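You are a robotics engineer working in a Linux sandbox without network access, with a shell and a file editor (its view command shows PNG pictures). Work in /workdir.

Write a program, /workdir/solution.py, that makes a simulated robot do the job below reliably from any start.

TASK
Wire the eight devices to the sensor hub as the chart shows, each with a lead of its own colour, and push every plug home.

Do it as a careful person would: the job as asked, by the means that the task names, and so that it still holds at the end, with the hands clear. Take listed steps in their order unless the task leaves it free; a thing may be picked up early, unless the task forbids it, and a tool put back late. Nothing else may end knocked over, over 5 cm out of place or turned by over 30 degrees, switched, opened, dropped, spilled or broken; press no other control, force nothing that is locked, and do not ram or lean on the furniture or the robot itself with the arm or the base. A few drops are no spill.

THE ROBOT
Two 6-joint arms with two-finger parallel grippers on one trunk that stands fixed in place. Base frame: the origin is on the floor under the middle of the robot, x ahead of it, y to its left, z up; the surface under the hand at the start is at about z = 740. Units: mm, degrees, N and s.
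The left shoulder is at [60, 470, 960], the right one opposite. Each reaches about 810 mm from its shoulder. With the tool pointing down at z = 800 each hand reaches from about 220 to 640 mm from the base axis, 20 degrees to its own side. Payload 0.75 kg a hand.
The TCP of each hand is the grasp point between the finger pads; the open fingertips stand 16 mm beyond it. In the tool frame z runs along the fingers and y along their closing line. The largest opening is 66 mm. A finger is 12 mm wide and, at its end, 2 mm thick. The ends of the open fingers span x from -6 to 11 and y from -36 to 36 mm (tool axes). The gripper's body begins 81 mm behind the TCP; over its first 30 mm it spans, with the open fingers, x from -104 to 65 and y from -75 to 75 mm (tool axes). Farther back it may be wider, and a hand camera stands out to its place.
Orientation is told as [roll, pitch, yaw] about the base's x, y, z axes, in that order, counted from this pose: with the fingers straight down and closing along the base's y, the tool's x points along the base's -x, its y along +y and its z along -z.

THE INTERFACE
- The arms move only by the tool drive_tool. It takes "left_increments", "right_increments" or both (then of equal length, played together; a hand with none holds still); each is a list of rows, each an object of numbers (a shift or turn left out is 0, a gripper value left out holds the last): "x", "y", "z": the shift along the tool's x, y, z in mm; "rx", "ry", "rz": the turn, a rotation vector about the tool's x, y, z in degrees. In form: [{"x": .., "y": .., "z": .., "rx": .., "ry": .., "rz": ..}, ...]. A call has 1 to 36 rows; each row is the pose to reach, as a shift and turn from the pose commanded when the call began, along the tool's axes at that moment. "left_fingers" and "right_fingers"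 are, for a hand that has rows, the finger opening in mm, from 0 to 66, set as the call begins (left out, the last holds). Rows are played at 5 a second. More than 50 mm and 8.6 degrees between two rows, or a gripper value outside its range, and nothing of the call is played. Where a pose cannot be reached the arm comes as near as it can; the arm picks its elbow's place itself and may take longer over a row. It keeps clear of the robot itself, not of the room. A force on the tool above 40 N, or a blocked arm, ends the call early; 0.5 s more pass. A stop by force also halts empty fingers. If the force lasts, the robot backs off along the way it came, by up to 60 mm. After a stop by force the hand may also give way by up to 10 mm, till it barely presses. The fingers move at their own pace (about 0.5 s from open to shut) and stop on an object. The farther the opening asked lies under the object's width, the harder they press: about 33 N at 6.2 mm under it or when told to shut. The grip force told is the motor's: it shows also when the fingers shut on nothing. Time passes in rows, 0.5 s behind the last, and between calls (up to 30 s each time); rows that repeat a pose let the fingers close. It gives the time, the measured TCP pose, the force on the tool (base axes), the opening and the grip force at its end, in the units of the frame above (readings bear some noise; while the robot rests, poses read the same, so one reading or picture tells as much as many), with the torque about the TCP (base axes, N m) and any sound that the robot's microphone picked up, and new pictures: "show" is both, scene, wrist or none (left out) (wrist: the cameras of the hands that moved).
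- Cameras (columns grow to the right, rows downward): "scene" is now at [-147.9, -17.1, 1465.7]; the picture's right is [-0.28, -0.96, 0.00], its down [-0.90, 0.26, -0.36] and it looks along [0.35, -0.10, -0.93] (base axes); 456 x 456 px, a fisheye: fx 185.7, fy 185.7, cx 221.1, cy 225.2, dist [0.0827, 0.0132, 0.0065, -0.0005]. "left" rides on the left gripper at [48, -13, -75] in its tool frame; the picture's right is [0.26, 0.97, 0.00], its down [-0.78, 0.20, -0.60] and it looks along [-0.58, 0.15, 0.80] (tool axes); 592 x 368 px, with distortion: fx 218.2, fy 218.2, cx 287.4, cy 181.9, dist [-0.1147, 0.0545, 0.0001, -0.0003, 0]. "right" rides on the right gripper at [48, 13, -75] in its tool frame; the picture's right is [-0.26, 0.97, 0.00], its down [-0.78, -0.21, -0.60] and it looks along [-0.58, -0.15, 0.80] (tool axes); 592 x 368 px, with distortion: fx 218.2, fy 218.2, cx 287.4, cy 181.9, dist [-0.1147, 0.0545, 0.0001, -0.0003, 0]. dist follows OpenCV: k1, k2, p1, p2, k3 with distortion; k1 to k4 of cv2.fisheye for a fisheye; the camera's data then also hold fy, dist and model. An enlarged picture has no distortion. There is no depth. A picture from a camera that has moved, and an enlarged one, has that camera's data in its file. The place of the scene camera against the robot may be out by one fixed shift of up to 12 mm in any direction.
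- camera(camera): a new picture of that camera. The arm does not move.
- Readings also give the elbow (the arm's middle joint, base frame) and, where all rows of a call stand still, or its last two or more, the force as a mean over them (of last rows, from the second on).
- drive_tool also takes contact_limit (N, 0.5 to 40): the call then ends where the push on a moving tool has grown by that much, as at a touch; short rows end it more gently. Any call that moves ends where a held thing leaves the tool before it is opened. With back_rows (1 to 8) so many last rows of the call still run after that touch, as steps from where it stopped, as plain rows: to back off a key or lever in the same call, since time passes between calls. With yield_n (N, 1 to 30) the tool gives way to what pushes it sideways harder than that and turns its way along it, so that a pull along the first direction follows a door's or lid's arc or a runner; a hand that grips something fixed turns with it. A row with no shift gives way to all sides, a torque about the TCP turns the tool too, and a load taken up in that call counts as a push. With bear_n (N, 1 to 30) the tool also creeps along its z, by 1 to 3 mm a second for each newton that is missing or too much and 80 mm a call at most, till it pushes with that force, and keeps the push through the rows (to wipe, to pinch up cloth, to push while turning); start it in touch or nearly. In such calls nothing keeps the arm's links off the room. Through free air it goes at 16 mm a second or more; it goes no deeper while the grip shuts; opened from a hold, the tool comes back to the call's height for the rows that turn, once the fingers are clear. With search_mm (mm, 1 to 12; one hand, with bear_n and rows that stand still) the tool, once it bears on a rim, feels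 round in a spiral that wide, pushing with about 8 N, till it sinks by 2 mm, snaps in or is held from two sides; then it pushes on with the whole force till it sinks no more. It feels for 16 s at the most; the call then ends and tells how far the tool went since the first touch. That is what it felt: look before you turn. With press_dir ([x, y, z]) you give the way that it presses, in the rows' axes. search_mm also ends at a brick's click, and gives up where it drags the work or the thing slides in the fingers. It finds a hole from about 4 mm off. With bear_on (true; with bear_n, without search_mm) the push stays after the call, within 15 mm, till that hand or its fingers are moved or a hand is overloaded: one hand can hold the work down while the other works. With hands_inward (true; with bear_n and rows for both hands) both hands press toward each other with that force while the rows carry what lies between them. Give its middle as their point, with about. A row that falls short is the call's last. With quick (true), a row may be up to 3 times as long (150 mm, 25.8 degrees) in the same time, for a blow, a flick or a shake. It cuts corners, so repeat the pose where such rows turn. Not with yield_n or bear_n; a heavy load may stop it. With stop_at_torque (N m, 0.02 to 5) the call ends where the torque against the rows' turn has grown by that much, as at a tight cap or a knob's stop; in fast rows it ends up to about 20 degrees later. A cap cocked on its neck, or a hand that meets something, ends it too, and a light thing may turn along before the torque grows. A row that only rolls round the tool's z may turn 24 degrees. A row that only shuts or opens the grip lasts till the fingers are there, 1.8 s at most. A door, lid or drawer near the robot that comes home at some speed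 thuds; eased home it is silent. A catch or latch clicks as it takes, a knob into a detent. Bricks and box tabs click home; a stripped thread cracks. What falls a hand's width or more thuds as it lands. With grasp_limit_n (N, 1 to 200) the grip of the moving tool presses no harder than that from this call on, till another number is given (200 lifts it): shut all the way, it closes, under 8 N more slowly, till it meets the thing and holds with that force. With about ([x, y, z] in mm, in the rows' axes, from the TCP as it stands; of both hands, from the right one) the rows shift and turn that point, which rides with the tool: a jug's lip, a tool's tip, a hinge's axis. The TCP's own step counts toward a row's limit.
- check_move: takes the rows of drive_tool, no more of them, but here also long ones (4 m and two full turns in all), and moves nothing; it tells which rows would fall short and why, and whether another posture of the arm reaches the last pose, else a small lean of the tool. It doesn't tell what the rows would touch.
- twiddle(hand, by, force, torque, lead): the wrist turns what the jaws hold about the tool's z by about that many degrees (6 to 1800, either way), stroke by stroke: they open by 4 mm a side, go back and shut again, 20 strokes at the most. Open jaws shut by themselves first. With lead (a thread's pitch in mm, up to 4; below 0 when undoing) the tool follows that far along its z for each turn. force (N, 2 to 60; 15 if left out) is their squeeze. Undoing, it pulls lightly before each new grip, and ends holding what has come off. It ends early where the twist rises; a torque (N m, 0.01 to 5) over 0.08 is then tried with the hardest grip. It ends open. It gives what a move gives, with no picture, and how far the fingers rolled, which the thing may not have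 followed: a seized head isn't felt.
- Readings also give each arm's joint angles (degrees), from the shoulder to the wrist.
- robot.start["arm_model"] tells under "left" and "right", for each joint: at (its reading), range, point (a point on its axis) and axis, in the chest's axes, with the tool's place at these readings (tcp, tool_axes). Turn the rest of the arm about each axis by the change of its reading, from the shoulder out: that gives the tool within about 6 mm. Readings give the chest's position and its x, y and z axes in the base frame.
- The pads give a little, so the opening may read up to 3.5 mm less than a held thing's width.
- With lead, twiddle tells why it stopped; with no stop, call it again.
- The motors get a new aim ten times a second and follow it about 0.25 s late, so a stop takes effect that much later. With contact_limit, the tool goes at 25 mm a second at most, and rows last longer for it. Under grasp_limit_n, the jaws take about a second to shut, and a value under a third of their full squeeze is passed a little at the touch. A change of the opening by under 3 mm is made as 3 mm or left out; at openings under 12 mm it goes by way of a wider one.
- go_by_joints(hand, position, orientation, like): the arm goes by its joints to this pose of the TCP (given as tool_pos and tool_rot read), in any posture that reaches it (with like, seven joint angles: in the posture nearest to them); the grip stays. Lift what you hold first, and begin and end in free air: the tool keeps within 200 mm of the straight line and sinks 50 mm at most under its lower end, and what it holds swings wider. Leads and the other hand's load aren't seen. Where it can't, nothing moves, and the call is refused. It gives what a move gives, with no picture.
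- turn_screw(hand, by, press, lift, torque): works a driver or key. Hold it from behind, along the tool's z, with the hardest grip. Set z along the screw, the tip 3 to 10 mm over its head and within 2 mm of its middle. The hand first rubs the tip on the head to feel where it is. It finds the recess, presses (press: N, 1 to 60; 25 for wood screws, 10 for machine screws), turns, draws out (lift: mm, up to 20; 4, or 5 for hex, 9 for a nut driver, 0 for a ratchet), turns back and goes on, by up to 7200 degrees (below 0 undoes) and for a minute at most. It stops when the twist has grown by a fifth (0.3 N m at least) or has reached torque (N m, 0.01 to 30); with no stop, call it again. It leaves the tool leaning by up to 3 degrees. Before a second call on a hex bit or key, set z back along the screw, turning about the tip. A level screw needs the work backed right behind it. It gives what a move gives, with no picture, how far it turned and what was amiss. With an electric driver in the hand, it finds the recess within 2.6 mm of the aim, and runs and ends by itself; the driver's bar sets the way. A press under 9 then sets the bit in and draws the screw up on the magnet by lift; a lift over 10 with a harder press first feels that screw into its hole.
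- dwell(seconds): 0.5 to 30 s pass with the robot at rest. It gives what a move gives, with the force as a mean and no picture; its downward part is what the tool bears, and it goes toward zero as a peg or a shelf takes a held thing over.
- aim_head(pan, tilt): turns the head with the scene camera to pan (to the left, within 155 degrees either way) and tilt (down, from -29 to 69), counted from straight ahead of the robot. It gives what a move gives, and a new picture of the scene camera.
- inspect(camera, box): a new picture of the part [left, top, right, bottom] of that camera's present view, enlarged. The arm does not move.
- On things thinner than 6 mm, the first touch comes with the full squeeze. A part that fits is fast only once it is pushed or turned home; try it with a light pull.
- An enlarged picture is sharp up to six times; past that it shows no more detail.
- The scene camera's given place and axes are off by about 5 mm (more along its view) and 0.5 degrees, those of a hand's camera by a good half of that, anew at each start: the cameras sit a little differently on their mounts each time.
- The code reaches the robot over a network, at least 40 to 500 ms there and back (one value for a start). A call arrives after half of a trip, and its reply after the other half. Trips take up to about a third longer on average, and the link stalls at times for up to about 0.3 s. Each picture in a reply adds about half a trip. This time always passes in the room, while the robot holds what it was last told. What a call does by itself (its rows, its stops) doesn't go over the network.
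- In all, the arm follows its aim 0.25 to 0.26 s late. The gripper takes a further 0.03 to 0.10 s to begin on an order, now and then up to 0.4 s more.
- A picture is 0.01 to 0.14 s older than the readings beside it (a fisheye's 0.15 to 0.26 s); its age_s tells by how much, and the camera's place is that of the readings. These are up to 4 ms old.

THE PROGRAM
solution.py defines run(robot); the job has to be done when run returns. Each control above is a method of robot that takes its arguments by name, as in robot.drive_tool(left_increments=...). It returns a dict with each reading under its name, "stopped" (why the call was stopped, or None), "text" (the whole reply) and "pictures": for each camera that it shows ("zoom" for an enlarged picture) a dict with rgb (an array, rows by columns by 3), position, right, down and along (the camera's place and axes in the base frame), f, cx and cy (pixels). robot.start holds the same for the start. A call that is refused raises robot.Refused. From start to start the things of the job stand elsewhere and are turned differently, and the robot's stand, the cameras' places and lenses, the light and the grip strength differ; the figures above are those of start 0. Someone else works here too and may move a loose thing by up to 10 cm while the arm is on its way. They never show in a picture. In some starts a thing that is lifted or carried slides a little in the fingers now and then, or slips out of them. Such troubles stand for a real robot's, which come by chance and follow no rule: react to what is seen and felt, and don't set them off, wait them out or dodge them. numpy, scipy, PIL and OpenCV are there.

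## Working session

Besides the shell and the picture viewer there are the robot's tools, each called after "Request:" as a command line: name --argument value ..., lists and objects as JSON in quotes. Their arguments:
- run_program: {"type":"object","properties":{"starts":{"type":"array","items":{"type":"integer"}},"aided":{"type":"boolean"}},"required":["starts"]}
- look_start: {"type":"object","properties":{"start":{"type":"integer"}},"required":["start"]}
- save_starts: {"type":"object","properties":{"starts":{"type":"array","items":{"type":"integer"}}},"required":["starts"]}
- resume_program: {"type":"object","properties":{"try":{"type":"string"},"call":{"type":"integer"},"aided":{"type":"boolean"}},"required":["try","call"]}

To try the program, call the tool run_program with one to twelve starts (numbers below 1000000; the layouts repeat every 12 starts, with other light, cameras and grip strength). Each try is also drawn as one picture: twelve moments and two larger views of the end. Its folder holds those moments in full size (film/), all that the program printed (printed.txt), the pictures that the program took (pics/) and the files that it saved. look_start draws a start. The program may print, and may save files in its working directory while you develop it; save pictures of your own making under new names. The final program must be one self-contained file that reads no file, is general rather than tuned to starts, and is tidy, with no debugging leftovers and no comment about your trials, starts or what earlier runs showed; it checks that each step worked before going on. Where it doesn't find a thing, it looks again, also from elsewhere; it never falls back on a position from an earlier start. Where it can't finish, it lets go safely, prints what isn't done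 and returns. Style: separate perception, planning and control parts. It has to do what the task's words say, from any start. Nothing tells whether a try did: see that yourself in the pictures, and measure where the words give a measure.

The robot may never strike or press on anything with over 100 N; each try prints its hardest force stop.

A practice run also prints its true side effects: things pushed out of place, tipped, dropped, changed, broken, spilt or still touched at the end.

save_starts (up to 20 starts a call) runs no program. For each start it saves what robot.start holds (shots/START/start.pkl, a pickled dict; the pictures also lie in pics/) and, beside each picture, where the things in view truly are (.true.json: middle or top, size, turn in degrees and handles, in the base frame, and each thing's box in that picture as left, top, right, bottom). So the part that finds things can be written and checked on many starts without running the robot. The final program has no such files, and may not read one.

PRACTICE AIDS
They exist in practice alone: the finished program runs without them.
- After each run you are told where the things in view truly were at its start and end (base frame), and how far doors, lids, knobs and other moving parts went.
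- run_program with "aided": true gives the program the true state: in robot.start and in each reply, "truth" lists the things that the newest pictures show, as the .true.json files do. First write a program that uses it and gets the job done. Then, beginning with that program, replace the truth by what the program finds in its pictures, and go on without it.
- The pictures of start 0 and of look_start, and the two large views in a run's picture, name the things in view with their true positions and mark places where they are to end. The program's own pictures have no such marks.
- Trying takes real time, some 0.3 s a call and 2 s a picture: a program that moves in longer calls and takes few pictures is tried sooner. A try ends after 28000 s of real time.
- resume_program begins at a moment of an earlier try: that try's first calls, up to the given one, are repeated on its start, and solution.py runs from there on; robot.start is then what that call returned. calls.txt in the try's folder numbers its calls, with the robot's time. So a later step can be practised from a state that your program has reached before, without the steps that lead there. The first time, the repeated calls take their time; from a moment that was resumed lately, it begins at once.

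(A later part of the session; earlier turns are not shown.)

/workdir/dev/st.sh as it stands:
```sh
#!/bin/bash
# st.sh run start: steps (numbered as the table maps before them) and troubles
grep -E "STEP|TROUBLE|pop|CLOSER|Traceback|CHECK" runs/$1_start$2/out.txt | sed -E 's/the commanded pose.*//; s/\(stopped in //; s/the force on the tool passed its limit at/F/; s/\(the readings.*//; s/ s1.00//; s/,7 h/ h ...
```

Request:
run_program --starts '[42,43,44,45,46,47,48,49,50,51,52,53]' --aided true

```text
start 42: the program ran to its end; ended at 2408 s after 1424 calls; force stops 2, the hardest at 40 N; side effects: none; picture: runs/024_start42/film.png
truly, at the start (base frame, mm): yellow lead middle [293.0, 362.0, 743.0]; yellow plug middle [418.0, 354.0, 747.0], turned -104.0 degrees; yellow plug middle [407.0, 309.0, 747.0], turned -104.0 degrees; grey lead middle [276.0, 227.0, 743.0]; grey plug middle [398.0, 264.0, 747.0], turned -83.0 degrees; grey plug middle [403.0, 219.0, 747.0], turned -83.0 degrees; yellow lead middle [336.0, 148.0, 744.0]; yellow plug middle [463.0, 179.0, 747.0], turned -85.0 degrees; yellow plug middle [464.0, 140.0, 747.0], turned -85.0 degrees; grey lead middle [284.0, 90.0, 745.0]; grey plug middle [402.0, 62.0, 747.0], turned -118.0 degrees; grey plug middle [390.0, 15.0, 747.0], turned -115.0 degrees; grey lead middle [346.0, -54.0, 743.0]; grey plug middle [474.0, -50.0, 747.0], turned -78.0 degrees; yellow lead middle [339.0, -149.0, 743.0]; yellow plug middle [468.0, -141.0, 747.0], turned -97.0 degrees
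truly, at the end (base frame, mm): yellow lead middle [443.0, 217.0, 767.0]; yellow plug middle [528.0, 375.0, 783.0], turned -90.0 degrees; yellow plug middle [528.0, 60.0, 782.0], turned -91.0 degrees; grey lead middle [471.0, 162.0, 777.0]; grey plug middle [528.0, 305.0, 782.0], turned -88.0 degrees; grey plug middle [528.0, -11.0, 781.0], turned -94.0 degrees; yellow lead middle [455.0, 95.0, 775.0]; yellow plug middle [528.0, 235.0, 783.0], turned -93.0 degrees; yellow plug middle [528.0, -48.0, 782.0], turned 88.0 degrees; grey lead middle [427.0, 161.0, 757.0]; grey plug middle [529.0, 165.0, 782.0], turned -90.0 degrees; grey plug middle [528.0, 96.0, 781.0], turned -89.0 degrees; grey lead middle [422.0, -97.0, 761.0]; grey plug middle [528.0, 24.0, 781.0], turned -89.0 degrees; grey plug middle [528.0, -225.0, 782.0], turned -91.0 degrees; yellow lead middle [406.0, -229.0, 761.0]
Trying again: the right arm was stopped (stopped in row 1 (right hand): the force on the tool passed its limit at 40 N (the readings are from after the stop); the commanded pose is now the measured one).
Trying again: the fingers landed on something.
Trying again: the left arm was stopped (stopped in row 4 (left hand): the force on the tool passed its limit at 40 N (the readings are from after the stop); the commanded pose is now the measured one).
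Trying again: the fingers landed on something.
Trying again: the fingers missed a plug.
A plug of the grey lead from device 4 from the left to port 1 has come out.
Trying again: a plug is not where it was seen.
Trying again: a plug has shifted in the fingers.
Trying again: the fingers landed on something.
Trying again: the fingers missed a plug.
A plug of the grey lead from device 4 from the left to port 1 has come out.
Trying again: the fingers landed on something.
Trying again: a plug is not where it was seen.
A plug of the yellow lead from device 3 from the left to port 5 has come out.
Trying again: the left arm was stopped (stopped in row 5 (left hand): the held thing left the tool; the commanded pose is now the measured one).
8 of 8 devices are wired.

start 43: the program ran to its end; ended at 1887 s after 1080 calls; force stops 1, the hardest at 40 N; side effects: none; picture: runs/024_start43/film.png
truly, at the start (base frame, mm): yellow lead middle [305.0, 363.0, 743.0]; yellow plug middle [430.0, 378.0, 747.0], turned -93.0 degrees; yellow plug middle [427.0, 332.0, 747.0], turned -93.0 degrees; grey lead middle [347.0, 257.0, 743.0]; grey plug middle [474.0, 243.0, 747.0], turned -107.0 degrees; grey plug middle [461.0, 199.0, 747.0], turned -107.0 degrees; yellow lead middle [355.0, 109.0, 744.0]; yellow plug middle [486.0, 135.0, 747.0], turned -91.0 degrees; yellow plug middle [479.0, 93.0, 747.0], turned -83.0 degrees; grey lead middle [370.0, 45.0, 744.0]; grey plug middle [494.0, 29.0, 747.0], turned -107.0 degrees; grey plug middle [484.0, -8.0, 747.0], turned -105.0 degrees; grey lead middle [343.0, -58.0, 743.0]; grey plug middle [471.0, -56.0, 747.0], turned -99.0 degrees; grey plug middle [464.0, -102.0, 747.0], turned -99.0 degrees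; yellow lead middle [295.0, -152.0, 743.0]
truly, at the end (base frame, mm): yellow lead middle [430.0, 171.0, 764.0]; yellow plug middle [520.0, 330.0, 747.0], turned -56.0 degrees; yellow plug middle [528.0, 60.0, 782.0], turned -90.0 degrees; grey lead middle [438.0, 146.0, 767.0]; grey plug middle [528.0, 304.0, 782.0], turned -89.0 degrees; grey plug middle [528.0, -11.0, 782.0], turned -92.0 degrees; yellow lead middle [428.0, 97.0, 760.0]; yellow plug middle [528.0, 235.0, 781.0], turned -90.0 degrees; yellow plug middle [528.0, -47.0, 782.0], turned -92.0 degrees; grey lead middle [440.0, 82.0, 768.0]; grey plug middle [528.0, 165.0, 782.0], turned -89.0 degrees; grey plug middle [528.0, 96.0, 782.0], turned -91.0 degrees; grey lead middle [422.0, -99.0, 761.0]; grey plug middle [528.0, 24.0, 781.0], turned -90.0 degrees; grey plug middle [528.0, -225.0, 782.0], turned -91.0 degrees; yellow lead middle [407.0, -230.0, 760.0]
Trying again: the left arm was stopped (stopped in row 1 (left hand): the force on the tool passed its limit at 40 N (the readings are from after the stop); the commanded pose is now the measured one).
Trying again: the fingers landed on something.
Trying again: a plug is not where it was seen.
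Trying again: a plug is not where it was seen.
Trying again: the fingers missed a plug.
Trying again: a plug is not where it was seen.
Trying again: a plug is not where it was seen.
Trying again: the fingers missed a plug.
Trying again: a plug is not where it was seen.
Trying again: a plug is not where it was seen.
Trying again: a plug is not where it was seen.
Trying again: a plug is not where it was seen.
Trying again: the fingers missed a plug.
Not done: the yellow lead from device 1 from the left to port 2.
7 of 8 devices are wired.

start 44: the program ran to its end; ended at 1235 s after 815 calls; force stops 0; side effects: none; picture: runs/024_start44/film.png
truly, at the start (base frame, mm): yellow lead middle [339.0, 422.0, 743.0]; yellow plug middle [463.0, 401.0, 747.0], turned -110.0 degrees; yellow plug middle [447.0, 358.0, 747.0], turned -110.0 degrees; grey lead middle [340.0, 296.0, 743.0]; grey plug middle [465.0, 269.0, 747.0], turned -112.0 degrees; grey plug middle [448.0, 227.0, 747.0], turned -112.0 degrees; yellow lead middle [281.0, 171.0, 743.0]; yellow plug middle [410.0, 159.0, 747.0], turned -105.0 degrees; yellow plug middle [398.0, 115.0, 747.0], turned -105.0 degrees; grey lead middle [369.0, 114.0, 744.0]; grey lead middle [273.0, -27.0, 743.0]; grey plug middle [401.0, -31.0, 747.0], turned -102.0 degrees; grey plug middle [391.0, -76.0, 747.0], turned -102.0 degrees; yellow lead middle [358.0, -152.0, 743.0]; yellow plug middle [478.0, -103.0, 747.0], turned -78.0 degrees; yellow plug middle [488.0, -147.0, 747.0], turned -78.0 degrees
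truly, at the end (base frame, mm): yellow lead middle [441.0, 216.0, 772.0]; yellow plug middle [528.0, 375.0, 783.0], turned -89.0 degrees; yellow plug middle [528.0, 60.0, 782.0], turned -91.0 degrees; grey lead middle [438.0, 146.0, 769.0]; grey plug middle [528.0, 305.0, 782.0], turned -90.0 degrees; grey plug middle [528.0, -12.0, 782.0], turned -91.0 degrees; yellow lead middle [426.0, 94.0, 764.0]; yellow plug middle [528.0, 235.0, 782.0], turned -90.0 degrees; yellow plug middle [528.0, -47.0, 781.0], turned -94.0 degrees; grey lead middle [409.0, 125.0, 760.0]; grey plug middle [528.0, 165.0, 782.0], turned -90.0 degrees; grey plug middle [528.0, 96.0, 783.0], turned -90.0 degrees; grey lead middle [422.0, -101.0, 761.0]; grey plug middle [528.0, 23.0, 781.0], turned -88.0 degrees; grey plug middle [528.0, -225.0, 782.0], turned -90.0 degrees; yellow lead middle [406.0, -225.0, 759.0]
Trying again: the fingers landed on something.
8 of 8 devices are wired.

start 45: the program ran to its end; ended at 1876 s after 1179 calls; force stops 0; side effects: none; picture: runs/024_start45/film.png
truly, at the start (base frame, mm): yellow lead middle [279.0, 369.0, 745.0]; yellow plug middle [409.0, 372.0, 747.0], turned -100.0 degrees; yellow plug middle [393.0, 328.0, 747.0], turned -97.0 degrees; grey lead middle [290.0, 298.0, 744.0]; grey plug middle [411.0, 267.0, 747.0], turned -114.0 degrees; grey plug middle [397.0, 223.0, 747.0], turned -115.0 degrees; yellow lead middle [293.0, 85.0, 743.0]; yellow plug middle [407.0, 147.0, 747.0], turned -71.0 degrees; yellow plug middle [421.0, 105.0, 747.0], turned -71.0 degrees; grey lead middle [372.0, 104.0, 749.0]; grey plug middle [496.0, 101.0, 747.0], turned -102.0 degrees; grey plug middle [486.0, 56.0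, 747.0], turned -103.0 degrees; grey lead middle [338.0, -149.0, 743.0]; grey plug middle [442.0, -76.0, 747.0], turned -64.0 degrees; grey plug middle [462.0, -117.0, 747.0], turned -64.0 degrees; yellow lead middle [342.0, -227.0, 743.0]
truly, at the end (base frame, mm): yellow lead middle [455.0, 210.0, 789.0]; yellow plug middle [528.0, 374.0, 782.0], turned -89.0 degrees; yellow plug middle [528.0, 61.0, 783.0], turned -91.0 degrees; grey lead middle [452.0, 145.0, 782.0]; grey plug middle [528.0, 304.0, 782.0], turned -87.0 degrees; grey plug middle [528.0, -11.0, 782.0], turned -93.0 degrees; yellow lead middle [428.0, 94.0, 764.0]; yellow plug middle [529.0, 235.0, 782.0], turned -90.0 degrees; yellow plug middle [528.0, -48.0, 783.0], turned -89.0 degrees; grey lead middle [411.0, 118.0, 759.0]; grey plug middle [528.0, 165.0, 782.0], turned -90.0 degrees; grey plug middle [528.0, 96.0, 782.0], turned -91.0 degrees; grey lead middle [422.0, -115.0, 764.0]; grey plug middle [528.0, 24.0, 782.0], turned -89.0 degrees; grey plug middle [528.0, -225.0, 782.0], turned -90.0 degrees; yellow lead middle [406.0, -226.0, 760.0]
Trying again: a plug is not where it was seen.
Trying again: the fingers landed on something.
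Trying again: the right arm was stopped (stopped in row 11 (right hand): the held thing left the tool; the commanded pose is now the measured one).
Trying again: a plug is not where it was seen.
Trying again: a plug has shifted in the fingers.
Trying again: a plug is not where it was seen.
Trying again: a plug is not where it was seen.
Trying again: a plug is not where it was seen.
Trying again: a plug is not where it was seen.
Trying again: a plug is not where it was seen.
Trying again: a plug has shifted in the fingers.
Trying again: a plug is not where it was seen.
Trying again: a plug is not where it was seen.
Trying again: a plug is not where it was seen.
Trying again: a plug is not where it was seen.
Trying again: the fingers missed a plug.
Trying again: a plug has shifted in the fingers.
Not done: the grey lead from device 7 from the left to port 6.
7 of 8 devices are wired.

start 46: the program ran to its end; ended at 1547 s after 898 calls; force stops 0; side effects: none; picture: runs/024_start46/film.png
truly, at the start (base frame, mm): yellow lead middle [349.0, 358.0, 745.0]; yellow plug middle [463.0, 386.0, 748.0], turned 112.0 degrees; yellow plug middle [474.0, 348.0, 747.0], turned 83.0 degrees; grey lead middle [362.0, 276.0, 743.0]; grey plug middle [488.0, 248.0, 747.0], turned -110.0 degrees; grey plug middle [471.0, 213.0, 747.0], turned -110.0 degrees; yellow lead middle [288.0, 130.0, 743.0]; yellow plug middle [417.0, 139.0, 747.0], turned -96.0 degrees; yellow plug middle [413.0, 94.0, 747.0], turned -96.0 degrees; grey lead middle [303.0, 61.0, 743.0]; grey plug middle [428.0, 45.0, 747.0], turned -108.0 degrees; grey plug middle [414.0, 1.0, 747.0], turned -108.0 degrees; grey lead middle [271.0, -98.0, 743.0]; grey plug middle [393.0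, -58.0, 747.0], turned -82.0 degrees; grey plug middle [399.0, -104.0, 747.0], turned -82.0 degrees; yellow lead middle [369.0, -162.0, 743.0]
truly, at the end (base frame, mm): yellow lead middle [442.0, 218.0, 775.0]; yellow plug middle [528.0, 60.0, 782.0], turned 89.0 degrees; yellow plug middle [528.0, 375.0, 783.0], turned 90.0 degrees; grey lead middle [438.0, 147.0, 770.0]; grey plug middle [529.0, 305.0, 782.0], turned -90.0 degrees; grey plug middle [528.0, -12.0, 782.0], turned -91.0 degrees; yellow lead middle [426.0, 93.0, 767.0]; yellow plug middle [528.0, 235.0, 783.0], turned -89.0 degrees; yellow plug middle [528.0, -48.0, 782.0], turned -91.0 degrees; grey lead middle [408.0, 124.0, 760.0]; grey plug middle [528.0, 165.0, 782.0], turned -90.0 degrees; grey plug middle [529.0, 96.0, 782.0], turned -90.0 degrees; grey lead middle [422.0, -100.0, 762.0]; grey plug middle [528.0, 24.0, 782.0], turned -90.0 degrees; grey plug middle [528.0, -225.0, 782.0], turned -90.0 degrees; yellow lead middle [406.0, -230.0, 759.0]
Trying again: the fingers landed on something.
Trying again: the fingers landed on something.
Trying again: a plug has shifted in the fingers.
Trying again: a plug has shifted in the fingers.
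8 of 8 devices are wired.

start 47: the program ran to its end; ended at 2051 s after 1210 calls; force stops 1, the hardest at 40 N; side effects: none; picture: runs/024_start47/film.png
truly, at the start (base frame, mm): yellow lead middle [367.0, 347.0, 758.0]; yellow plug middle [457.0, 423.0, 747.0], turned 133.0 degrees; yellow plug middle [488.0, 381.0, 747.0], turned 103.0 degrees; grey lead middle [349.0, 299.0, 755.0]; grey plug middle [469.0, 254.0, 747.0], turned 68.0 degrees; grey plug middle [445.0, 222.0, 747.0], turned 51.0 degrees; yellow lead middle [349.0, 157.0, 743.0]; yellow plug middle [476.0, 133.0, 747.0], turned -111.0 degrees; yellow plug middle [460.0, 90.0, 747.0], turned -111.0 degrees; grey lead middle [304.0, 26.0, 743.0]; grey plug middle [430.0, 26.0, 747.0], turned -100.0 degrees; grey plug middle [422.0, -19.0, 747.0], turned -100.0 degrees; grey lead middle [302.0, -138.0, 743.0]; grey plug middle [396.0, -71.0, 747.0], turned -74.0 degrees; grey plug middle [437.0, -110.0, 747.0], turned -74.0 degrees; yellow lead middle [327.0, -153.0, 748.0]
truly, at the end (base frame, mm): yellow lead middle [442.0, 219.0, 774.0]; yellow plug middle [528.0, 60.0, 782.0], turned 90.0 degrees; yellow plug middle [528.0, 375.0, 783.0], turned 91.0 degrees; grey lead middle [439.0, 148.0, 768.0]; grey plug middle [529.0, 305.0, 782.0], turned -89.0 degrees; grey plug middle [528.0, -11.0, 782.0], turned -91.0 degrees; yellow lead middle [426.0, 93.0, 766.0]; yellow plug middle [529.0, 235.0, 782.0], turned -90.0 degrees; yellow plug middle [528.0, -48.0, 782.0], turned -91.0 degrees; grey lead middle [407.0, 129.0, 759.0]; grey plug middle [528.0, 165.0, 782.0], turned -90.0 degrees; grey plug middle [528.0, 96.0, 782.0], turned -91.0 degrees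; grey lead middle [396.0, -51.0, 756.0]; grey plug middle [528.0, 24.0, 781.0], turned -89.0 degrees; grey plug middle [457.0, -201.0, 755.0], turned -143.0 degrees; yellow lead middle [406.0, -227.0, 763.0]
Trying again: a plug has shifted in the fingers.
Trying again: a plug has shifted in the fingers.
Trying again: a plug has shifted in the fingers.
Trying again: a plug has shifted in the fingers.
Trying again: the right arm was stopped (stopped in row 8 (right hand): the force on the tool passed its limit at 40 N (the readings are from after the stop); the commanded pose is now the measured one).
A plug of the yellow lead from device 8 from the left to port 7 has come out.
Trying again: the fingers missed a plug.
Trying again: the fingers missed a plug.
Trying again: a plug is not where it was seen.
Trying again: the fingers missed a plug.
Trying again: a plug is not where it was seen.
Trying again: a plug is not where it was seen.
Trying again: a plug is not where it was seen.
Trying again: a plug has shifted in the fingers.
Trying again: a plug has shifted in the fingers.
Trying again: a plug has shifted in the fingers.
Trying again: a plug has shifted in the fingers.
Trying again: a plug is not where it was seen.
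Trying again: a plug is not where it was seen.
Trying again: the fingers missed a plug.
Trying again: the fingers missed a plug.
Trying again: a plug has shifted in the fingers.
Trying again: a plug is not where it was seen.
Trying again: a plug is not where it was seen.
Trying again: a plug is not where it was seen.
Not done: the grey lead from device 5 from the left to port 3.
Not done: the yellow lead from device 8 from the left to port 7.
6 of 8 devices are wired.

start 48: the program ran to its end; ended at 1469 s after 788 calls; force stops 1, the hardest at 40 N; side effects: none; picture: runs/024_start48/film.png
truly, at the start (base frame, mm): yellow lead middle [328.0, 283.0, 743.0]; yellow plug middle [436.0, 347.0, 747.0], turned -70.0 degrees; yellow plug middle [452.0, 303.0, 747.0], turned -70.0 degrees; grey lead middle [332.0, 206.0, 743.0]; grey plug middle [452.0, 251.0, 747.0], turned -80.0 degrees; grey plug middle [460.0, 206.0, 747.0], turned -80.0 degrees; yellow lead middle [291.0, 91.0, 743.0]; yellow plug middle [413.0, 134.0, 747.0], turned -81.0 degrees; yellow plug middle [421.0, 89.0, 747.0], turned -81.0 degrees; grey lead middle [371.0, 56.0, 744.0]; grey plug middle [478.0, -11.0, 747.0], turned -114.0 degrees; grey lead middle [292.0, -121.0, 743.0]; grey plug middle [408.0, -67.0, 747.0], turned -73.0 degrees; grey plug middle [420.0, -111.0, 747.0], turned -80.0 degrees; yellow lead middle [339.0, -184.0, 743.0]; yellow plug middle [467.0, -151.0, 747.0], turned -85.0 degrees
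truly, at the end (base frame, mm): yellow lead middle [441.0, 216.0, 771.0]; yellow plug middle [528.0, 374.0, 783.0], turned -88.0 degrees; yellow plug middle [528.0, 60.0, 782.0], turned -90.0 degrees; grey lead middle [438.0, 146.0, 769.0]; grey plug middle [528.0, 305.0, 782.0], turned -89.0 degrees; grey plug middle [528.0, -12.0, 783.0], turned -90.0 degrees; yellow lead middle [427.0, 94.0, 765.0]; yellow plug middle [528.0, 235.0, 782.0], turned -89.0 degrees; yellow plug middle [528.0, -47.0, 783.0], turned -90.0 degrees; grey lead middle [408.0, 124.0, 760.0]; grey plug middle [528.0, 165.0, 782.0], turned -90.0 degrees; grey plug middle [528.0, 96.0, 782.0], turned -90.0 degrees; grey lead middle [422.0, -102.0, 762.0]; grey plug middle [528.0, 24.0, 782.0], turned -89.0 degrees; grey plug middle [528.0, -225.0, 782.0], turned -90.0 degrees; yellow lead middle [407.0, -230.0, 760.0]
Trying again: the right arm was stopped (stopped in row 1 (right hand): the force on the tool passed its limit at 40 N (the readings are from after the stop); the commanded pose is now the measured one).
8 of 8 devices are wired.

start 49: the program ran to its end; ended at 1117 s after 739 calls; force stops 0; side effects: none; picture: runs/024_start49/film.png
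truly, at the start (base frame, mm): yellow lead middle [373.0, 335.0, 743.0]; yellow plug middle [486.0, 389.0, 747.0], turned -75.0 degrees; yellow plug middle [498.0, 344.0, 747.0], turned -75.0 degrees; grey lead middle [298.0, 233.0, 743.0]; grey plug middle [414.0, 287.0, 747.0], turned -75.0 degrees; grey plug middle [425.0, 242.0, 747.0], turned -75.0 degrees; yellow lead middle [359.0, 153.0, 743.0]; yellow plug middle [486.0, 178.0, 747.0], turned -89.0 degrees; yellow plug middle [487.0, 132.0, 747.0], turned -89.0 degrees; grey lead middle [338.0, 51.0, 743.0]; grey plug middle [460.0, 82.0, 747.0], turned -86.0 degrees; grey plug middle [463.0, 36.0, 747.0], turned -86.0 degrees; grey lead middle [321.0, -112.0, 744.0]; grey plug middle [449.0, -81.0, 747.0], turned -82.0 degrees; grey plug middle [442.0, -112.0, 747.0], turned -78.0 degrees; yellow lead middle [293.0, -160.0, 744.0]
truly, at the end (base frame, mm): yellow lead middle [441.0, 217.0, 770.0]; yellow plug middle [528.0, 375.0, 782.0], turned -90.0 degrees; yellow plug middle [528.0, 61.0, 783.0], turned -91.0 degrees; grey lead middle [438.0, 147.0, 769.0]; grey plug middle [528.0, 305.0, 782.0], turned -90.0 degrees; grey plug middle [528.0, -11.0, 782.0], turned -91.0 degrees; yellow lead middle [427.0, 93.0, 763.0]; yellow plug middle [528.0, 235.0, 782.0], turned -90.0 degrees; yellow plug middle [528.0, -47.0, 782.0], turned -92.0 degrees; grey lead middle [407.0, 129.0, 760.0]; grey plug middle [528.0, 165.0, 782.0], turned -90.0 degrees; grey plug middle [528.0, 96.0, 782.0], turned -90.0 degrees; grey lead middle [423.0, -98.0, 760.0]; grey plug middle [528.0, 24.0, 781.0], turned -90.0 degrees; grey plug middle [528.0, -225.0, 782.0], turned -90.0 degrees; yellow lead middle [407.0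, -223.0, 759.0]
8 of 8 devices are wired.

start 50: the program ran to its end; ended at 1443 s after 929 calls; force stops 0; side effects: none; picture: runs/024_start50/film.png
truly, at the start (base frame, mm): yellow lead middle [354.0, 316.0, 743.0]; yellow plug middle [472.0, 359.0, 747.0], turned -81.0 degrees; yellow plug middle [479.0, 313.0, 747.0], turned -80.0 degrees; grey lead middle [291.0, 185.0, 746.0]; grey plug middle [393.0, 267.0, 747.0], turned -60.0 degrees; grey plug middle [414.0, 218.0, 748.0], turned -62.0 degrees; yellow lead middle [303.0, 210.0, 745.0]; yellow plug middle [421.0, 159.0, 747.0], turned -119.0 degrees; yellow plug middle [393.0, 116.0, 747.0], turned -127.0 degrees; grey lead middle [379.0, 12.0, 743.0]; grey plug middle [471.0, 98.0, 747.0], turned -58.0 degrees; grey lead middle [315.0, -135.0, 743.0]; grey plug middle [428.0, -74.0, 747.0], turned -74.0 degrees; grey plug middle [437.0, -109.0, 747.0], turned -67.0 degrees; yellow lead middle [298.0, -206.0, 744.0]; yellow plug middle [428.0, -198.0, 747.0], turned -91.0 degrees
truly, at the end (base frame, mm): yellow lead middle [441.0, 217.0, 773.0]; yellow plug middle [528.0, 375.0, 783.0], turned -89.0 degrees; yellow plug middle [528.0, 61.0, 783.0], turned -91.0 degrees; grey lead middle [438.0, 145.0, 769.0]; grey plug middle [528.0, 305.0, 783.0], turned -89.0 degrees; grey plug middle [528.0, -12.0, 783.0], turned -90.0 degrees; yellow lead middle [425.0, 93.0, 768.0]; yellow plug middle [528.0, 235.0, 782.0], turned -89.0 degrees; yellow plug middle [528.0, -48.0, 782.0], turned -91.0 degrees; grey lead middle [408.0, 129.0, 759.0]; grey plug middle [528.0, 165.0, 782.0], turned -90.0 degrees; grey plug middle [528.0, 96.0, 782.0], turned -90.0 degrees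; grey lead middle [423.0, -97.0, 760.0]; grey plug middle [528.0, 24.0, 781.0], turned -90.0 degrees; grey plug middle [528.0, -225.0, 782.0], turned -91.0 degrees; yellow lead middle [417.0, -195.0, 760.0]
Trying again: a plug is not where it was seen.
Trying again: the fingers landed on something.
Trying again: a plug is not where it was seen.
Trying again: a plug is not where it was seen.
8 of 8 devices are wired.

start 51: the program ran to its end; ended at 1464 s after 911 calls; force stops 1, the hardest at 40 N; side effects: none; picture: runs/024_start51/film.png
truly, at the start (base frame, mm): yellow lead middle [373.0, 443.0, 743.0]; yellow plug middle [486.0, 390.0, 747.0], turned -126.0 degrees; yellow plug middle [460.0, 352.0, 747.0], turned -126.0 degrees; grey lead middle [363.0, 272.0, 743.0]; grey plug middle [487.0, 302.0, 747.0], turned -86.0 degrees; grey plug middle [489.0, 257.0, 747.0], turned -87.0 degrees; yellow lead middle [351.0, 176.0, 743.0]; yellow plug middle [475.0, 173.0, 747.0], turned -110.0 degrees; yellow plug middle [475.0, 126.0, 747.0], turned -103.0 degrees; grey lead middle [333.0, 22.0, 743.0]; grey lead middle [286.0, -65.0, 743.0]; grey plug middle [414.0, -70.0, 747.0], turned -102.0 degrees; grey plug middle [404.0, -115.0, 747.0], turned -102.0 degrees; yellow lead middle [358.0, -180.0, 744.0]; yellow plug middle [489.0, -159.0, 747.0], turned -91.0 degrees; yellow plug middle [481.0, -201.0, 747.0], turned -89.0 degrees
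truly, at the end (base frame, mm): yellow lead middle [441.0, 218.0, 772.0]; yellow plug middle [528.0, 375.0, 783.0], turned -90.0 degrees; yellow plug middle [528.0, 61.0, 783.0], turned -91.0 degrees; grey lead middle [438.0, 147.0, 770.0]; grey plug middle [528.0, 305.0, 782.0], turned -90.0 degrees; grey plug middle [528.0, -11.0, 782.0], turned -91.0 degrees; yellow lead middle [426.0, 93.0, 767.0]; yellow plug middle [528.0, 235.0, 782.0], turned -89.0 degrees; yellow plug middle [527.0, -48.0, 782.0], turned -91.0 degrees; grey lead middle [408.0, 125.0, 760.0]; grey plug middle [528.0, 165.0, 783.0], turned -90.0 degrees; grey plug middle [528.0, 96.0, 782.0], turned -90.0 degrees; grey lead middle [422.0, -99.0, 760.0]; grey plug middle [528.0, 24.0, 781.0], turned -89.0 degrees; grey plug middle [528.0, -225.0, 781.0], turned -90.0 degrees; yellow lead middle [462.0, -262.0, 779.0]
Trying again: the right arm was stopped (stopped in row 1 (right hand): the force on the tool passed its limit at 40 N (the readings are from after the stop); the commanded pose is now the measured one).
Trying again: a plug is not where it was seen.
Trying again: a plug is not where it was seen.
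Trying again: a plug is not where it was seen.
Trying again: the fingers missed a plug.
Trying again: a plug is not where it was seen.
Not done: the yellow lead from device 6 from the left to port 8.
7 of 8 devices are wired.

start 52: the program ran to its end; ended at 1476 s after 1010 calls; force stops 4, the hardest at 40 N; side effects: none; picture: runs/024_start52/film.png
truly, at the start (base frame, mm): yellow lead middle [322.0, 289.0, 743.0]; yellow plug middle [431.0, 350.0, 747.0], turned -71.0 degrees; yellow plug middle [446.0, 306.0, 747.0], turned -71.0 degrees; grey lead middle [325.0, 264.0, 748.0]; grey plug middle [444.0, 272.0, 748.0], turned 101.0 degrees; grey plug middle [449.0, 233.0, 747.0], turned 73.0 degrees; yellow lead middle [296.0, 163.0, 743.0]; yellow plug middle [422.0, 145.0, 747.0], turned -108.0 degrees; yellow plug middle [413.0, 106.0, 747.0], turned -108.0 degrees; grey lead middle [279.0, 60.0, 743.0]; grey plug middle [404.0, 43.0, 747.0], turned -109.0 degrees; grey plug middle [389.0, -1.0, 747.0], turned -109.0 degrees; grey lead middle [351.0, -42.0, 743.0]; grey plug middle [476.0, -9.0, 747.0], turned -93.0 degrees; grey plug middle [474.0, -55.0, 747.0], turned -93.0 degrees; yellow lead middle [330.0, -122.0, 743.0]
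truly, at the end (base frame, mm): yellow lead middle [441.0, 217.0, 772.0]; yellow plug middle [528.0, 375.0, 783.0], turned -89.0 degrees; yellow plug middle [528.0, 60.0, 783.0], turned -91.0 degrees; grey lead middle [438.0, 148.0, 773.0]; grey plug middle [528.0, -12.0, 782.0], turned 89.0 degrees; grey plug middle [528.0, 305.0, 783.0], turned 90.0 degrees; yellow lead middle [427.0, 93.0, 763.0]; yellow plug middle [528.0, 235.0, 783.0], turned -90.0 degrees; yellow plug middle [528.0, -47.0, 782.0], turned -92.0 degrees; grey lead middle [407.0, 132.0, 762.0]; grey plug middle [528.0, 166.0, 782.0], turned -92.0 degrees; grey plug middle [528.0, 96.0, 782.0], turned -91.0 degrees; grey lead middle [423.0, -104.0, 762.0]; grey plug middle [528.0, 24.0, 782.0], turned -90.0 degrees; grey plug middle [528.0, -225.0, 782.0], turned -90.0 degrees; yellow lead middle [407.0, -230.0, 760.0]
Trying again: the left arm was stopped (stopped in row 1 (left hand): the force on the tool passed its limit at 40 N (the readings are from after the stop); the commanded pose is now the measured one).
Trying again: the right arm was stopped (stopped in row 1 (right hand): the force on the tool passed its limit at 40 N (the readings are from after the stop); the commanded pose is now the measured one).
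Trying again: the right arm was stopped (stopped in row 1 (right hand): the force on the tool passed its limit at 40 N (the readings are from after the stop); the commanded pose is now the measured one).
Trying again: the fingers landed on something.
Trying again: the right arm was stopped (stopped in row 1 (right hand): the force on the tool passed its limit at 40 N (the readings are from after the stop); the commanded pose is now the measured one).
Trying again: the fingers landed on something.
Trying again: the fingers landed on something.
Trying again: a plug is not where it was seen.
Trying again: a plug is not where it was seen.
Trying again: a plug is not where it was seen.
Trying again: the fingers missed a plug.
Trying again: the fingers landed on something.
8 of 8 devices are wired.

start 53: the program ran to its end; ended at 1667 s after 994 calls; force stops 1, the hardest at 40 N; side effects: none; picture: runs/024_start53/film.png
truly, at the start (base frame, mm): yellow lead middle [311.0, 336.0, 743.0]; yellow plug middle [432.0, 370.0, 747.0], turned -85.0 degrees; yellow plug middle [436.0, 324.0, 747.0], turned -85.0 degrees; grey lead middle [369.0, 227.0, 743.0]; grey plug middle [495.0, 249.0, 747.0], turned -90.0 degrees; grey plug middle [495.0, 203.0, 747.0], turned -90.0 degrees; yellow lead middle [336.0, 163.0, 743.0]; yellow plug middle [466.0, 165.0, 747.0], turned -100.0 degrees; yellow plug middle [458.0, 120.0, 747.0], turned -100.0 degrees; grey lead middle [280.0, -19.0, 745.0]; grey plug middle [400.0, 31.0, 747.0], turned -73.0 degrees; grey plug middle [402.0, -16.0, 748.0], turned -79.0 degrees; grey lead middle [333.0, -58.0, 743.0]; grey plug middle [459.0, -71.0, 747.0], turned -105.0 degrees; grey plug middle [448.0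, -116.0, 747.0], turned -104.0 degrees; yellow lead middle [283.0, -247.0, 745.0]
truly, at the end (base frame, mm): yellow lead middle [441.0, 218.0, 773.0]; yellow plug middle [528.0, 375.0, 783.0], turned -89.0 degrees; yellow plug middle [528.0, 61.0, 783.0], turned -91.0 degrees; grey lead middle [438.0, 147.0, 770.0]; grey plug middle [528.0, 305.0, 783.0], turned -90.0 degrees; grey plug middle [528.0, -11.0, 782.0], turned -91.0 degrees; yellow lead middle [426.0, 94.0, 767.0]; yellow plug middle [528.0, 235.0, 783.0], turned -90.0 degrees; yellow plug middle [528.0, -47.0, 782.0], turned -92.0 degrees; grey lead middle [408.0, 129.0, 760.0]; grey plug middle [529.0, 165.0, 782.0], turned -90.0 degrees; grey plug middle [528.0, 96.0, 782.0], turned -90.0 degrees; grey lead middle [423.0, -99.0, 763.0]; grey plug middle [528.0, 24.0, 781.0], turned -89.0 degrees; grey plug middle [528.0, -225.0, 783.0], turned -90.0 degrees; yellow lead middle [434.0, -281.0, 773.0]
Trying again: the left arm was stopped (stopped in row 1 (left hand): the force on the tool passed its limit at 40 N (the readings are from after the stop); the commanded pose is now the measured one).
Trying again: the fingers landed on something.
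Trying again: the fingers missed a plug.
Trying again: a plug is not where it was seen.
Trying again: a plug is not where it was seen.
Not done: the grey lead from device 7 from the left to port 6.
7 of 8 devices are wired.
```

```bash
cd /workdir && for s in 43 51 53; do echo == $s; bash dev/st.sh 024 $s; done
```

```text
== 43
#0 48 lay 1 L(-114,410 h-0 s0.86) -> (-110,452 h10) l10 r0/0 hz 0.0 c0.1
#1 66 lay 1 L(-100,374 h-1 s0.85) -> (-100,412 h7) l10 r0/0 hz 0.0 c0.3
#2 84 drag 2 L(-69,272 h-19 s0.75) -> (-105,352 h8) spot -174 draw 0 l0 r0/0 hz 0.0 c0.0
#3 101 drag 2 L(-94,262 h-18 s0.71) -> (-108,375 h-0) spot -175 draw 0 l0 r0/0 hz 0.0 c0.0
#4 118 lay 2 L(-122,278 h-28 s0.67) -> (-100,368 h3) l10 r0/0 hz 0.7 c0.9
#5 136 drag 1 L(-92,446 h10 s0.86) -> (-112,485 h12) spot -175 draw 0 l0 r0/0 hz 0.0 c0.0
     144 TROUBLE the left arm was stopped row 1 (left hand): F 40 N 
#6 152 drag 1 L(-94,446 h10 s0.87) -> (-111,482 h10) spot -183 draw 0 l0 r0/0 hz 0.0 c0.5
#7 169 lay 2 L(-114,256 h-21 s0.86) -> (-100,324 h1) l10 r0/0 hz 0.0 c0.1
#8 187 drag 3 L(-62,166 h0 s0.89) -> (-107,298 h3) spot -175 draw 0 l0 r0/0 hz 0.0 c0.0
#9 204 lay 3 L(-110,228 h-22 s0.81) -> (-100,280 h2) l10 r0/0 hz 0.0 c0.2
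#10 223 lay 3 L(-111,156 h-28 s0.81) -> (-90,240 h2) l10 r0/0 hz 0.0 c0.4
#11 242 drag 3 L(-90,276 h8 s0.81) -> (-113,304 h9) spot -175 draw 0 l0 r0/0 hz 0.0 c0.0
#12 259 drag 4 L(-112,76 h-51 s0.77) -> (-98,172 h-8) spot -157 draw 0 l0 r0/0 hz 0.0 c1.0
#13 276 drag 8 R(-100,-390 h-9 s0.80) -> (-111,-462 h-11) spot -175 draw 0 l0 r0/0 hz 0.0 c0.0
#14 293 lay 8 R(-111,-396 h20 s0.86) -> (-100,-436 h-1) l10 r0/0 hz 0.0 c0.2
#15 312 lay 8 R(-94,-367 h10 s0.87) -> (-90,-396 h-1) l10 r0/0 hz 0.0 c0.4
#16 330 drag 8 R(-81,-430 h-0 s0.84) -> (-111,-474 h-15) spot -175 draw 0 l0 r0/0 hz 0.0 c0.0
#17 347 drag 7 R(-150,-292 h-1 s0.73) -> (-150,-342 h7) spot -135 draw 0 l0 r0/0 hz 0.0 c2.5
#18 364 lay 7 R(-141,-271 h20 s0.75) -> (-120,-352 h-6) l10 r0/0 hz 0.0 c0.1
#19 383 lay 7 R(-120,-252 h12 s0.78) -> (-110,-308 h-2) l10 r0/0 hz 0.0 c0.0
#20 402 drag 5 R(-78,-73 h-10 s0.80) -> (-112,-33 h3) spot -175 draw 0 l0 r0/0 hz 0.0 c0.0
#21 419 seat 4 L(-110,122 h-32 s0.75) -> 195.0 l25 r0/0 hz 0.0 c0.0
#22 445 seat 4 L(-110,53 h-40 s0.84) -> 126.0 l25 r0/-8 hz 0.0 c0.1
#23 472 seat 6 R(-124,-160 h-10 s0.84) -> -265.0 l25 r0/0 hz 0.0 c0.0
#24 499 seat 6 R(-74,-109 h41 s0.87) -> -126.0 l25 r0/0 hz 0.0 c0.0
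#25 525 seat 5 R(-106,-60 h-9 s0.69) -> -195.0 l25 r0/0 hz 0.0 c0.0
     531 TROUBLE the fingers landed on something
#26 538 lay 5 R(-106,-56 h-2 s0.71) -> (-100,-196 h-36) spot -22 draw 0 l10 r0/0 hz 0.0 c1.8
#27 558 drag 5 R(-98,-206 h-20 s0.79) -> (-114,-149 h-1) spot -175 draw 0 l0 r0/0 hz 0.0 c0.0
#28 575 seat 5 R(-105,-82 h0 s0.79) -> 54.0 l28 r0/35 hz 0.0 c2.8
#29 602 seat 5 R(-135,-187 h-60 s0.81) -> -195.0 l25 r0/0 hz 0.0 c0.0
#30 630 seat 3 L(-100,242 h21 s0.87) -> -18.0 l28 r0/-35 hz 0.0 c4.1
#31 657 seat 3 L(-117,260 h61 s0.88) -> 265.0 l25 r0/0 hz 0.0 c0.0
#32 683 seat 7 R(-104,-310 h-9 s0.85) -> -54.0 l25 r0/8 hz 0.0 c0.2
#33 711 seat 7 R(-75,-314 h-42 s0.76) -> -335.0 l25 r0/0 hz 0.0 c0.0
#34 738 seat 2 L(-93,326 h9 s0.85) -> 18.0 l28 r0/-29 hz 0.0 c2.1
#35 763 seat 2 L(-66,322 h62 s0.81) -> 335.0 l32 r0/0 hz 0.0 c1.0
#36 789 seat 1 L(-111,432 h8 s0.83) -> 90.0 l16 r0/-23 hz 0.0 c2.0
#37 818 lay 1 L(-26,352 h50 s0.74) -> (-90,404 h50) spot -55 draw 70 l26 r0/0 hz 11.2 c16.5
#38 839 lay 1 L(-66,383 h91 s0.79) -> (-110,404 h50) l0 r-8/0 hz 0.0 c2.5
     841 TROUBLE a plug is not where it was seen
#39 848 lay 1 L(-66,383 h91 s0.71) -> (-110,404 h50) spot -9 draw 0 l0 r-8/0 hz 0.0 c3.5
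#40 866 seat 1 L(-96,404 h102 s0.77) -> 405.0 l22 r0/-16 hz 2.8 c3.3
     868 TROUBLE a plug is not where it was seen
#41 875 lay 1 L(-96,404 h101 s0.69) -> (-70,404 h50) spot -22 draw 0 l10 r0/0 hz 0.5 c3.1
     883 TROUBLE the fingers missed a plug
#42 890 seat 8 R(-102,-410 h-9 s0.85) -> -90.0 l16 r0/8 hz 0.3 c1.4
#43 917 seat 8 R(-70,-394 h-60 s0.89) -> -405.0 l25 r0/0 hz 0.0 c0.0
#44 945 seat 1 L(-88,401 h100 s0.82) -> 405.0 l25 r-8/0 hz 1.6 c3.4
     947 TROUBLE a plug is not where it was seen
#45 954 seat 1 L(-88,401 h100 s0.75) -> 405.0 l25 r-8/0 hz 3.6 c5.4
     956 TROUBLE a plug is not where it was seen
#46 963 lay 1 L(-88,401 h100 s0.66) -> (-140,412 h50) spot 11 draw 0 l0 r0/0 hz 0.0 c2.6
#47 981 lay 1 L(-122,412 h110 s0.84) -> (-90,404 h50) spot -22 draw 0 l10 r0/0 hz 0.0 c1.9
     989 TROUBLE the fingers missed a plug
#48 996 seat 1 L(-118,406 h109 s0.83) -> 405.0 l25 r0/0 hz 0.0 c0.0
     998 TROUBLE a plug is not where it was seen
#49 1005 seat 1 L(-118,406 h109 s0.75) -> 405.0 l25 r0/0 hz 2.0 c2.0
     1007 TROUBLE a plug is not where it was seen
#50 1014 seat 1 L(-118,407 h109 s0.67) -> 405.0 l25 r0/0 hz 4.0 c4.0
     1016 TROUBLE a plug is not where it was seen
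#51 1023 lay 1 L(-118,407 h109 s0.58) -> (-100,404 h50) spot 11 draw 0 l10 r0/0 hz 0.0 c1.3
#52 1041 seat 1 L(-87,396 h99 s0.67) -> 405.0 l25 r-8/0 hz 4.0 c5.8
     1043 TROUBLE a plug is not where it was seen
#53 1050 lay 1 L(-87,396 h99 s0.59) -> (-140,408 h50) spot -22 draw 0 l10 r-8/0 hz 0.0 c4.0
     1058 TROUBLE the fingers missed a plug
#54 1065 push 3 left [265] -> 265.0 l25 r0/0 hz 0.0 c0.0
== 51
#0 48 drag 1 L(-57,424 h-31 s0.85) -> (-94,535 h7) spot -175 draw 0 l0 r0/0 hz 0.0 c0.0
#1 65 drag 2 L(-54,334 h2 s0.77) -> (-111,341 h4) spot -175 draw 0 l0 r0/0 hz 0.0 c0.0
#2 83 lay 2 L(-100,316 h-0 s0.76) -> (-100,368 h13) l10 r0/0 hz 0.0 c0.2
#3 102 lay 2 L(-96,292 h0 s0.82) -> (-90,324 h7) l10 r0/0 hz 0.0 c0.2
#4 120 drag 2 L(-88,358 h10 s0.83) -> (-114,367 h13) spot -175 draw 0 l0 r0/0 hz 0.0 c0.0
#5 137 drag 3 L(-69,204 h-20 s0.88) -> (-108,216 h-16) spot -174 draw 0 l0 r0/0 hz 0.0 c0.0
#6 155 lay 3 L(-105,215 h-10 s0.87) -> (-100,280 h12) l10 r0/0 hz 0.0 c0.2
#7 173 lay 3 L(-96,174 h-10 s0.90) -> (-90,236 h9) l10 r0/0 hz 0.0 c0.4
#8 192 drag 3 L(-90,270 h10 s0.90) -> (-111,249 h3) spot -175 draw 0 l0 r0/0 hz 0.0 c0.0
#9 209 drag 4 L(-84,53 h-10 s0.84) -> (-110,39 h-15) spot -174 draw 0 l0 r0/0 hz 0.0 c0.0
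#10 226 drag 8 R(-70,-442 h1 s0.81) -> (-106,-467 h-7) spot -175 draw 0 l0 r0/0 hz 0.0 c0.0
     234 TROUBLE the right arm was stopped row 1 (right hand): F 40 N 
     235 TROUBLE the right arm was stopped row 1 (right hand): the held thing left the tool; 
#11 240 drag 7 R(-164,-262 h-21 s0.80) -> (-153,-369 h1) spot -135 draw 0 l0 r0/0 hz 0.0 c2.5
#12 257 drag 7 R(-156,-355 h-11 s0.74) -> (-151,-360 h9) spot -135 draw 0 l0 r0/0 hz 0.0 c2.5
#13 274 lay 7 R(-130,-224 h21 s0.73) -> (-110,-308 h-11) l10 r0/0 hz 0.1 c0.1
#14 292 drag 8 R(-150,-224 h-131 s0.54) -> (-351,-477 h-155) spot -72 draw 0 l0 r0/0 hz 2.4 c5.2
#15 309 lay 8 R(-248,-494 h-69 s0.77) -> (-60,-304 h-2) spot -9 draw 22 l18 r0/0 hz 0.0 c3.7
#16 328 lay 8 R(-75,-343 h-11 s0.85) -> (-110,-468 h-48) l18 r0/0 hz 0.0 c0.2
#17 346 lay 8 R(-62,-266 h49 s0.84) -> (-110,-424 h-44) l26 r0/0 hz 0.0 c1.5
#18 365 seat 4 L(-104,28 h-12 s0.70) -> 195.0 l25 r0/0 hz 0.3 c0.4
#19 394 seat 4 L(-64,0 h-50 s0.77) -> 126.0 l32 r0/0 hz 0.0 c1.1
     421 CLOSER -155.5
     426 CLOSER -195.5
#20 434 seat 5 R(-138,-85 h-11 s0.80) -> -195.0 l25 r0/0 hz 0.0 c0.0
#21 461 seat 5 R(-70,-31 h42 s0.77) -> 54.0 l25 r0/35 hz 0.0 c2.3
#22 491 seat 3 L(-104,245 h10 s0.85) -> -18.0 l28 r0/-35 hz 0.2 c4.7
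#23 519 seat 3 L(-114,252 h40 s0.91) -> 265.0 l25 r0/0 hz 0.0 c0.0
#24 547 seat 7 R(-108,-391 h-27 s0.67) -> -54.0 l25 r0/8 hz 0.0 c0.1
#25 572 seat 7 R(-150,-398 h-70 s0.60) -> -335.0 l25 r0/0 hz 0.4 c0.5
     574 TROUBLE a plug is not where it was seen
#26 581 lay 7 R(-150,-398 h-70 s0.52) -> (-60,-132 h24) spot 11 draw 0 l18 r0/0 hz 0.0 c27.1
#27 598 seat 7 R(-56,-142 h21 s0.74) -> -335.0 l25 r0/0 hz 0.0 c0.0
#28 627 seat 2 L(-112,348 h18 s0.72) -> 18.0 l25 r0/-35 hz 0.4 c2.7
#29 654 seat 2 L(-128,322 h70 s0.79) -> 335.0 l25 r0/0 hz 0.0 c0.0
#30 681 seat 8 R(-136,-310 h-59 s0.72) -> -90.0 l25 r0/0 hz 0.1 c0.1
#31 707 lay 8 R(-162,-258 h-91 s0.87) -> (-110,-404 h-50) spot 11 draw 0 l0 r0/0 hz 0.0 c1.8
#32 724 lay 8 R(-126,-302 h-70 s0.88) -> (-110,-404 h-47) spot 11 draw 0 l0 r8/0 hz 0.2 c3.8
#33 742 seat 8 R(-50,-224 h0 s0.88) -> -405.0 l25 r0/0 hz 0.0 c0.4
#34 769 seat 1 L(-90,452 h-8 s0.84) -> 90.0 l16 r0/-23 hz 0.3 c2.3
#35 797 seat 1 L(-100,364 h61 s0.83) -> 405.0 l25 r0/0 hz 0.0 c0.0
     825 CLOSER -139.0
     830 CLOSER -195.5
#36 838 lay 6 R(-63,-295 h101 s0.63) -> (-190,-264 h50) l0 r-8/0 hz 0.0 c4.3
     840 TROUBLE a plug is not where it was seen
#37 847 lay 6 R(-63,-295 h101 s0.55) -> (-190,-264 h50) l0 r-8/0 hz 2.0 c6.3
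     849 TROUBLE a plug is not where it was seen
#38 856 lay 6 R(-63,-295 h101 s0.47) -> (-190,-264 h50) spot 11 draw 0 l0 r-8/0 hz 0.9 c6.3
     865 TROUBLE the fingers missed a plug
#39 872 lay 6 R(-76,-258 h100 s0.62) -> (-160,-192 h50) l0 r-8/0 hz 0.0 c11.3
     874 TROUBLE a plug is not where it was seen
#40 881 push 5 right [-195] -> -195.0 l25 r0/0 hz 0.0 c0.0
#41 896 push 5 right [-195] -> -195.0 l25 r0/0 hz 0.0 c0.0
== 53
#0 48 drag 1 L(-111,402 h10 s0.83) -> (-111,458 h4) spot -175 draw 0 l0 r0/0 hz 0.0 c0.1
     56 TROUBLE the left arm was stopped row 1 (left hand): F 40 N 
#1 64 drag 1 L(-111,402 h9 s0.84) -> (-113,480 h11) spot -167 draw 0 l0 r0/0 hz 0.0 c0.5
#2 81 lay 1 L(-114,398 h-21 s0.86) -> (-110,452 h4) l10 r0/0 hz 0.0 c0.1
#3 98 lay 1 L(-108,360 h-11 s0.86) -> (-100,412 h3) l10 r0/0 hz 0.0 c0.3
#4 116 drag 2 L(-48,280 h-0 s0.88) -> (-110,381 h4) spot -175 draw 0 l0 r0/0 hz 0.0 c0.0
#5 133 lay 2 L(-106,298 h-20 s0.77) -> (-90,368 h3) l10 r0/0 hz 0.0 c0.3
#6 151 drag 2 L(-90,270 h-18 s0.79) -> (-110,292 h-11) spot -175 draw 0 l0 r0/0 hz 0.0 c1.5
#7 168 lay 2 L(-111,310 h-12 s0.75) -> (-100,368 h4) l10 r0/0 hz 0.0 c0.2
#8 186 lay 2 L(-111,274 h-13 s0.77) -> (-100,324 h-0) l10 r0/0 hz 0.0 c0.1
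#9 203 drag 3 L(-76,196 h-10 s0.89) -> (-105,294 h2) spot -175 draw 0 l0 r0/0 hz 0.0 c0.0
#10 219 lay 3 L(-110,203 h-21 s0.71) -> (-90,280 h1) l10 r0/0 hz 0.0 c0.3
#11 237 lay 3 L(-106,176 h-20 s0.90) -> (-90,236 h-2) l10 r0/0 hz 0.0 c0.4
#12 254 drag 3 L(-80,270 h0 s0.90) -> (-107,300 h10) spot -175 draw 0 l0 r0/0 hz 0.0 c0.0
#13 270 drag 8 R(-130,-406 h-19 s0.83) -> (-127,-462 h-11) spot -159 draw 0 l0 r0/0 hz 0.0 c1.0
#14 287 lay 8 R(-129,-410 h19 s0.80) -> (-120,-436 h-3) l10 r0/0 hz 0.0 c0.1
#15 306 lay 8 R(-112,-378 h1 s0.85) -> (-110,-396 h-2) l10 r0/0 hz 0.0 c0.2
#16 325 drag 7 R(-63,-282 h1 s0.84) -> (-107,-352 h-1) spot -175 draw 0 l0 r0/0 hz 0.0 c0.0
#17 343 lay 7 R(-106,-324 h12 s0.82) -> (-100,-352 h-2) l10 r0/0 hz 0.0 c0.2
#18 362 lay 7 R(-104,-258 h12 s0.79) -> (-90,-308 h-1) l10 r0/0 hz 0.0 c0.2
#19 381 drag 5 R(-94,-85 h-11 s0.75) -> (-118,-65 h12) spot -175 draw 0 l0 r0/0 hz 0.0 c0.0
#20 398 lay 4 L(-146,-30 h13 s0.72) -> (-110,196 h42) spot -22 draw 0 l18 r-8/0 hz 0.0 c7.2
#21 418 lay 4 L(-98,197 h22 s0.81) -> (-130,0 h-40) l18 r0/0 hz 0.0 c0.7
#22 437 seat 4 L(-122,36 h-41 s0.85) -> 195.0 l25 r0/0 hz 0.0 c0.0
#23 464 seat 4 L(-84,-4 h-52 s0.82) -> 126.0 l28 r0/0 hz 0.0 c0.3
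#24 491 seat 6 R(-168,-170 h31 s0.88) -> -126.0 l19 r0/0 hz 0.0 c0.9
#25 519 seat 6 R(-94,-268 h-21 s0.85) -> -265.0 l25 r0/0 hz 0.0 c0.0
#26 547 seat 5 R(-104,-50 h-9 s0.82) -> 54.0 l25 r0/35 hz 0.0 c2.7
#27 573 seat 5 R(-78,-70 h-41 s0.83) -> -195.0 l25 r0/0 hz 0.0 c0.3
#28 601 seat 3 L(-102,263 h11 s0.85) -> -18.0 l28 r0/-35 hz 0.0 c3.9
#29 627 seat 3 L(-110,258 h41 s0.83) -> 265.0 l25 r0/0 hz 0.0 c0.0
#30 655 lay 7 R(-116,-354 h-58 s0.79) -> (-70,-308 h-39) l18 r0/0 hz 0.1 c2.1
     660 TROUBLE the fingers landed on something
#31 667 seat 7 R(-118,-355 h-60 s0.85) -> -335.0 l25 r0/0 hz 2.0 c2.0
#32 694 lay 7 R(-138,-122 h91 s0.72) -> (-60,-372 h-30) spot -91 draw 98 l10 r0/0 hz 2.1 c15.7
#33 714 lay 7 R(-99,-256 h101 s0.79) -> (-90,-356 h-30) spot -90 draw 122 l26 r0/0 hz 1.0 c10.4
     723 TROUBLE the fingers missed a plug
#34 730 seat 7 R(-99,-256 h101 s0.79) -> -54.0 l25 r0/8 hz 8.0 c8.1
     732 TROUBLE a plug is not where it was seen
#35 739 lay 7 R(-99,-256 h101 s0.71) -> (-240,-320 h-50) spot 11 draw 0 l0 r0/0 hz 0.0 c11.1
#36 758 push 7 right [-335] -> -335.0 l25 r0/0 hz 0.0 c0.0
     773 CLOSER -320.0
     778 CLOSER -194.5
#37 786 seat 2 L(-94,323 h0 s0.75) -> 18.0 l28 r0/-29 hz 0.0 c2.1
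#38 813 seat 2 L(-66,336 h60 s0.85) -> 335.0 l28 r0/0 hz 0.0 c0.2
#39 841 seat 1 L(-96,413 h11 s0.87) -> 90.0 l28 r0/-8 hz 0.0 c0.9
#40 867 seat 1 L(-88,382 h69 s0.84) -> 405.0 l25 r0/0 hz 0.0 c0.0
#41 897 seat 8 R(-111,-397 h-10 s0.89) -> -90.0 l16 r0/8 hz 0.0 c1.3
#42 927 seat 8 R(-111,-414 h-50 s0.92) -> -405.0 l25 r0/0 hz 0.0 c0.2
     957 CLOSER -380.0
     962 CLOSER -194.5
#43 970 seat 7 R(-220,-326 h31 s0.51) -> -54.0 spot 0 draw 14 l19 r8/16 hz 0.0 c4.0
     972 TROUBLE a plug is not where it was seen
#44 979 push 6 right [-126] -> -126.0 l25 r0/0 hz 0.0 c0.0
```

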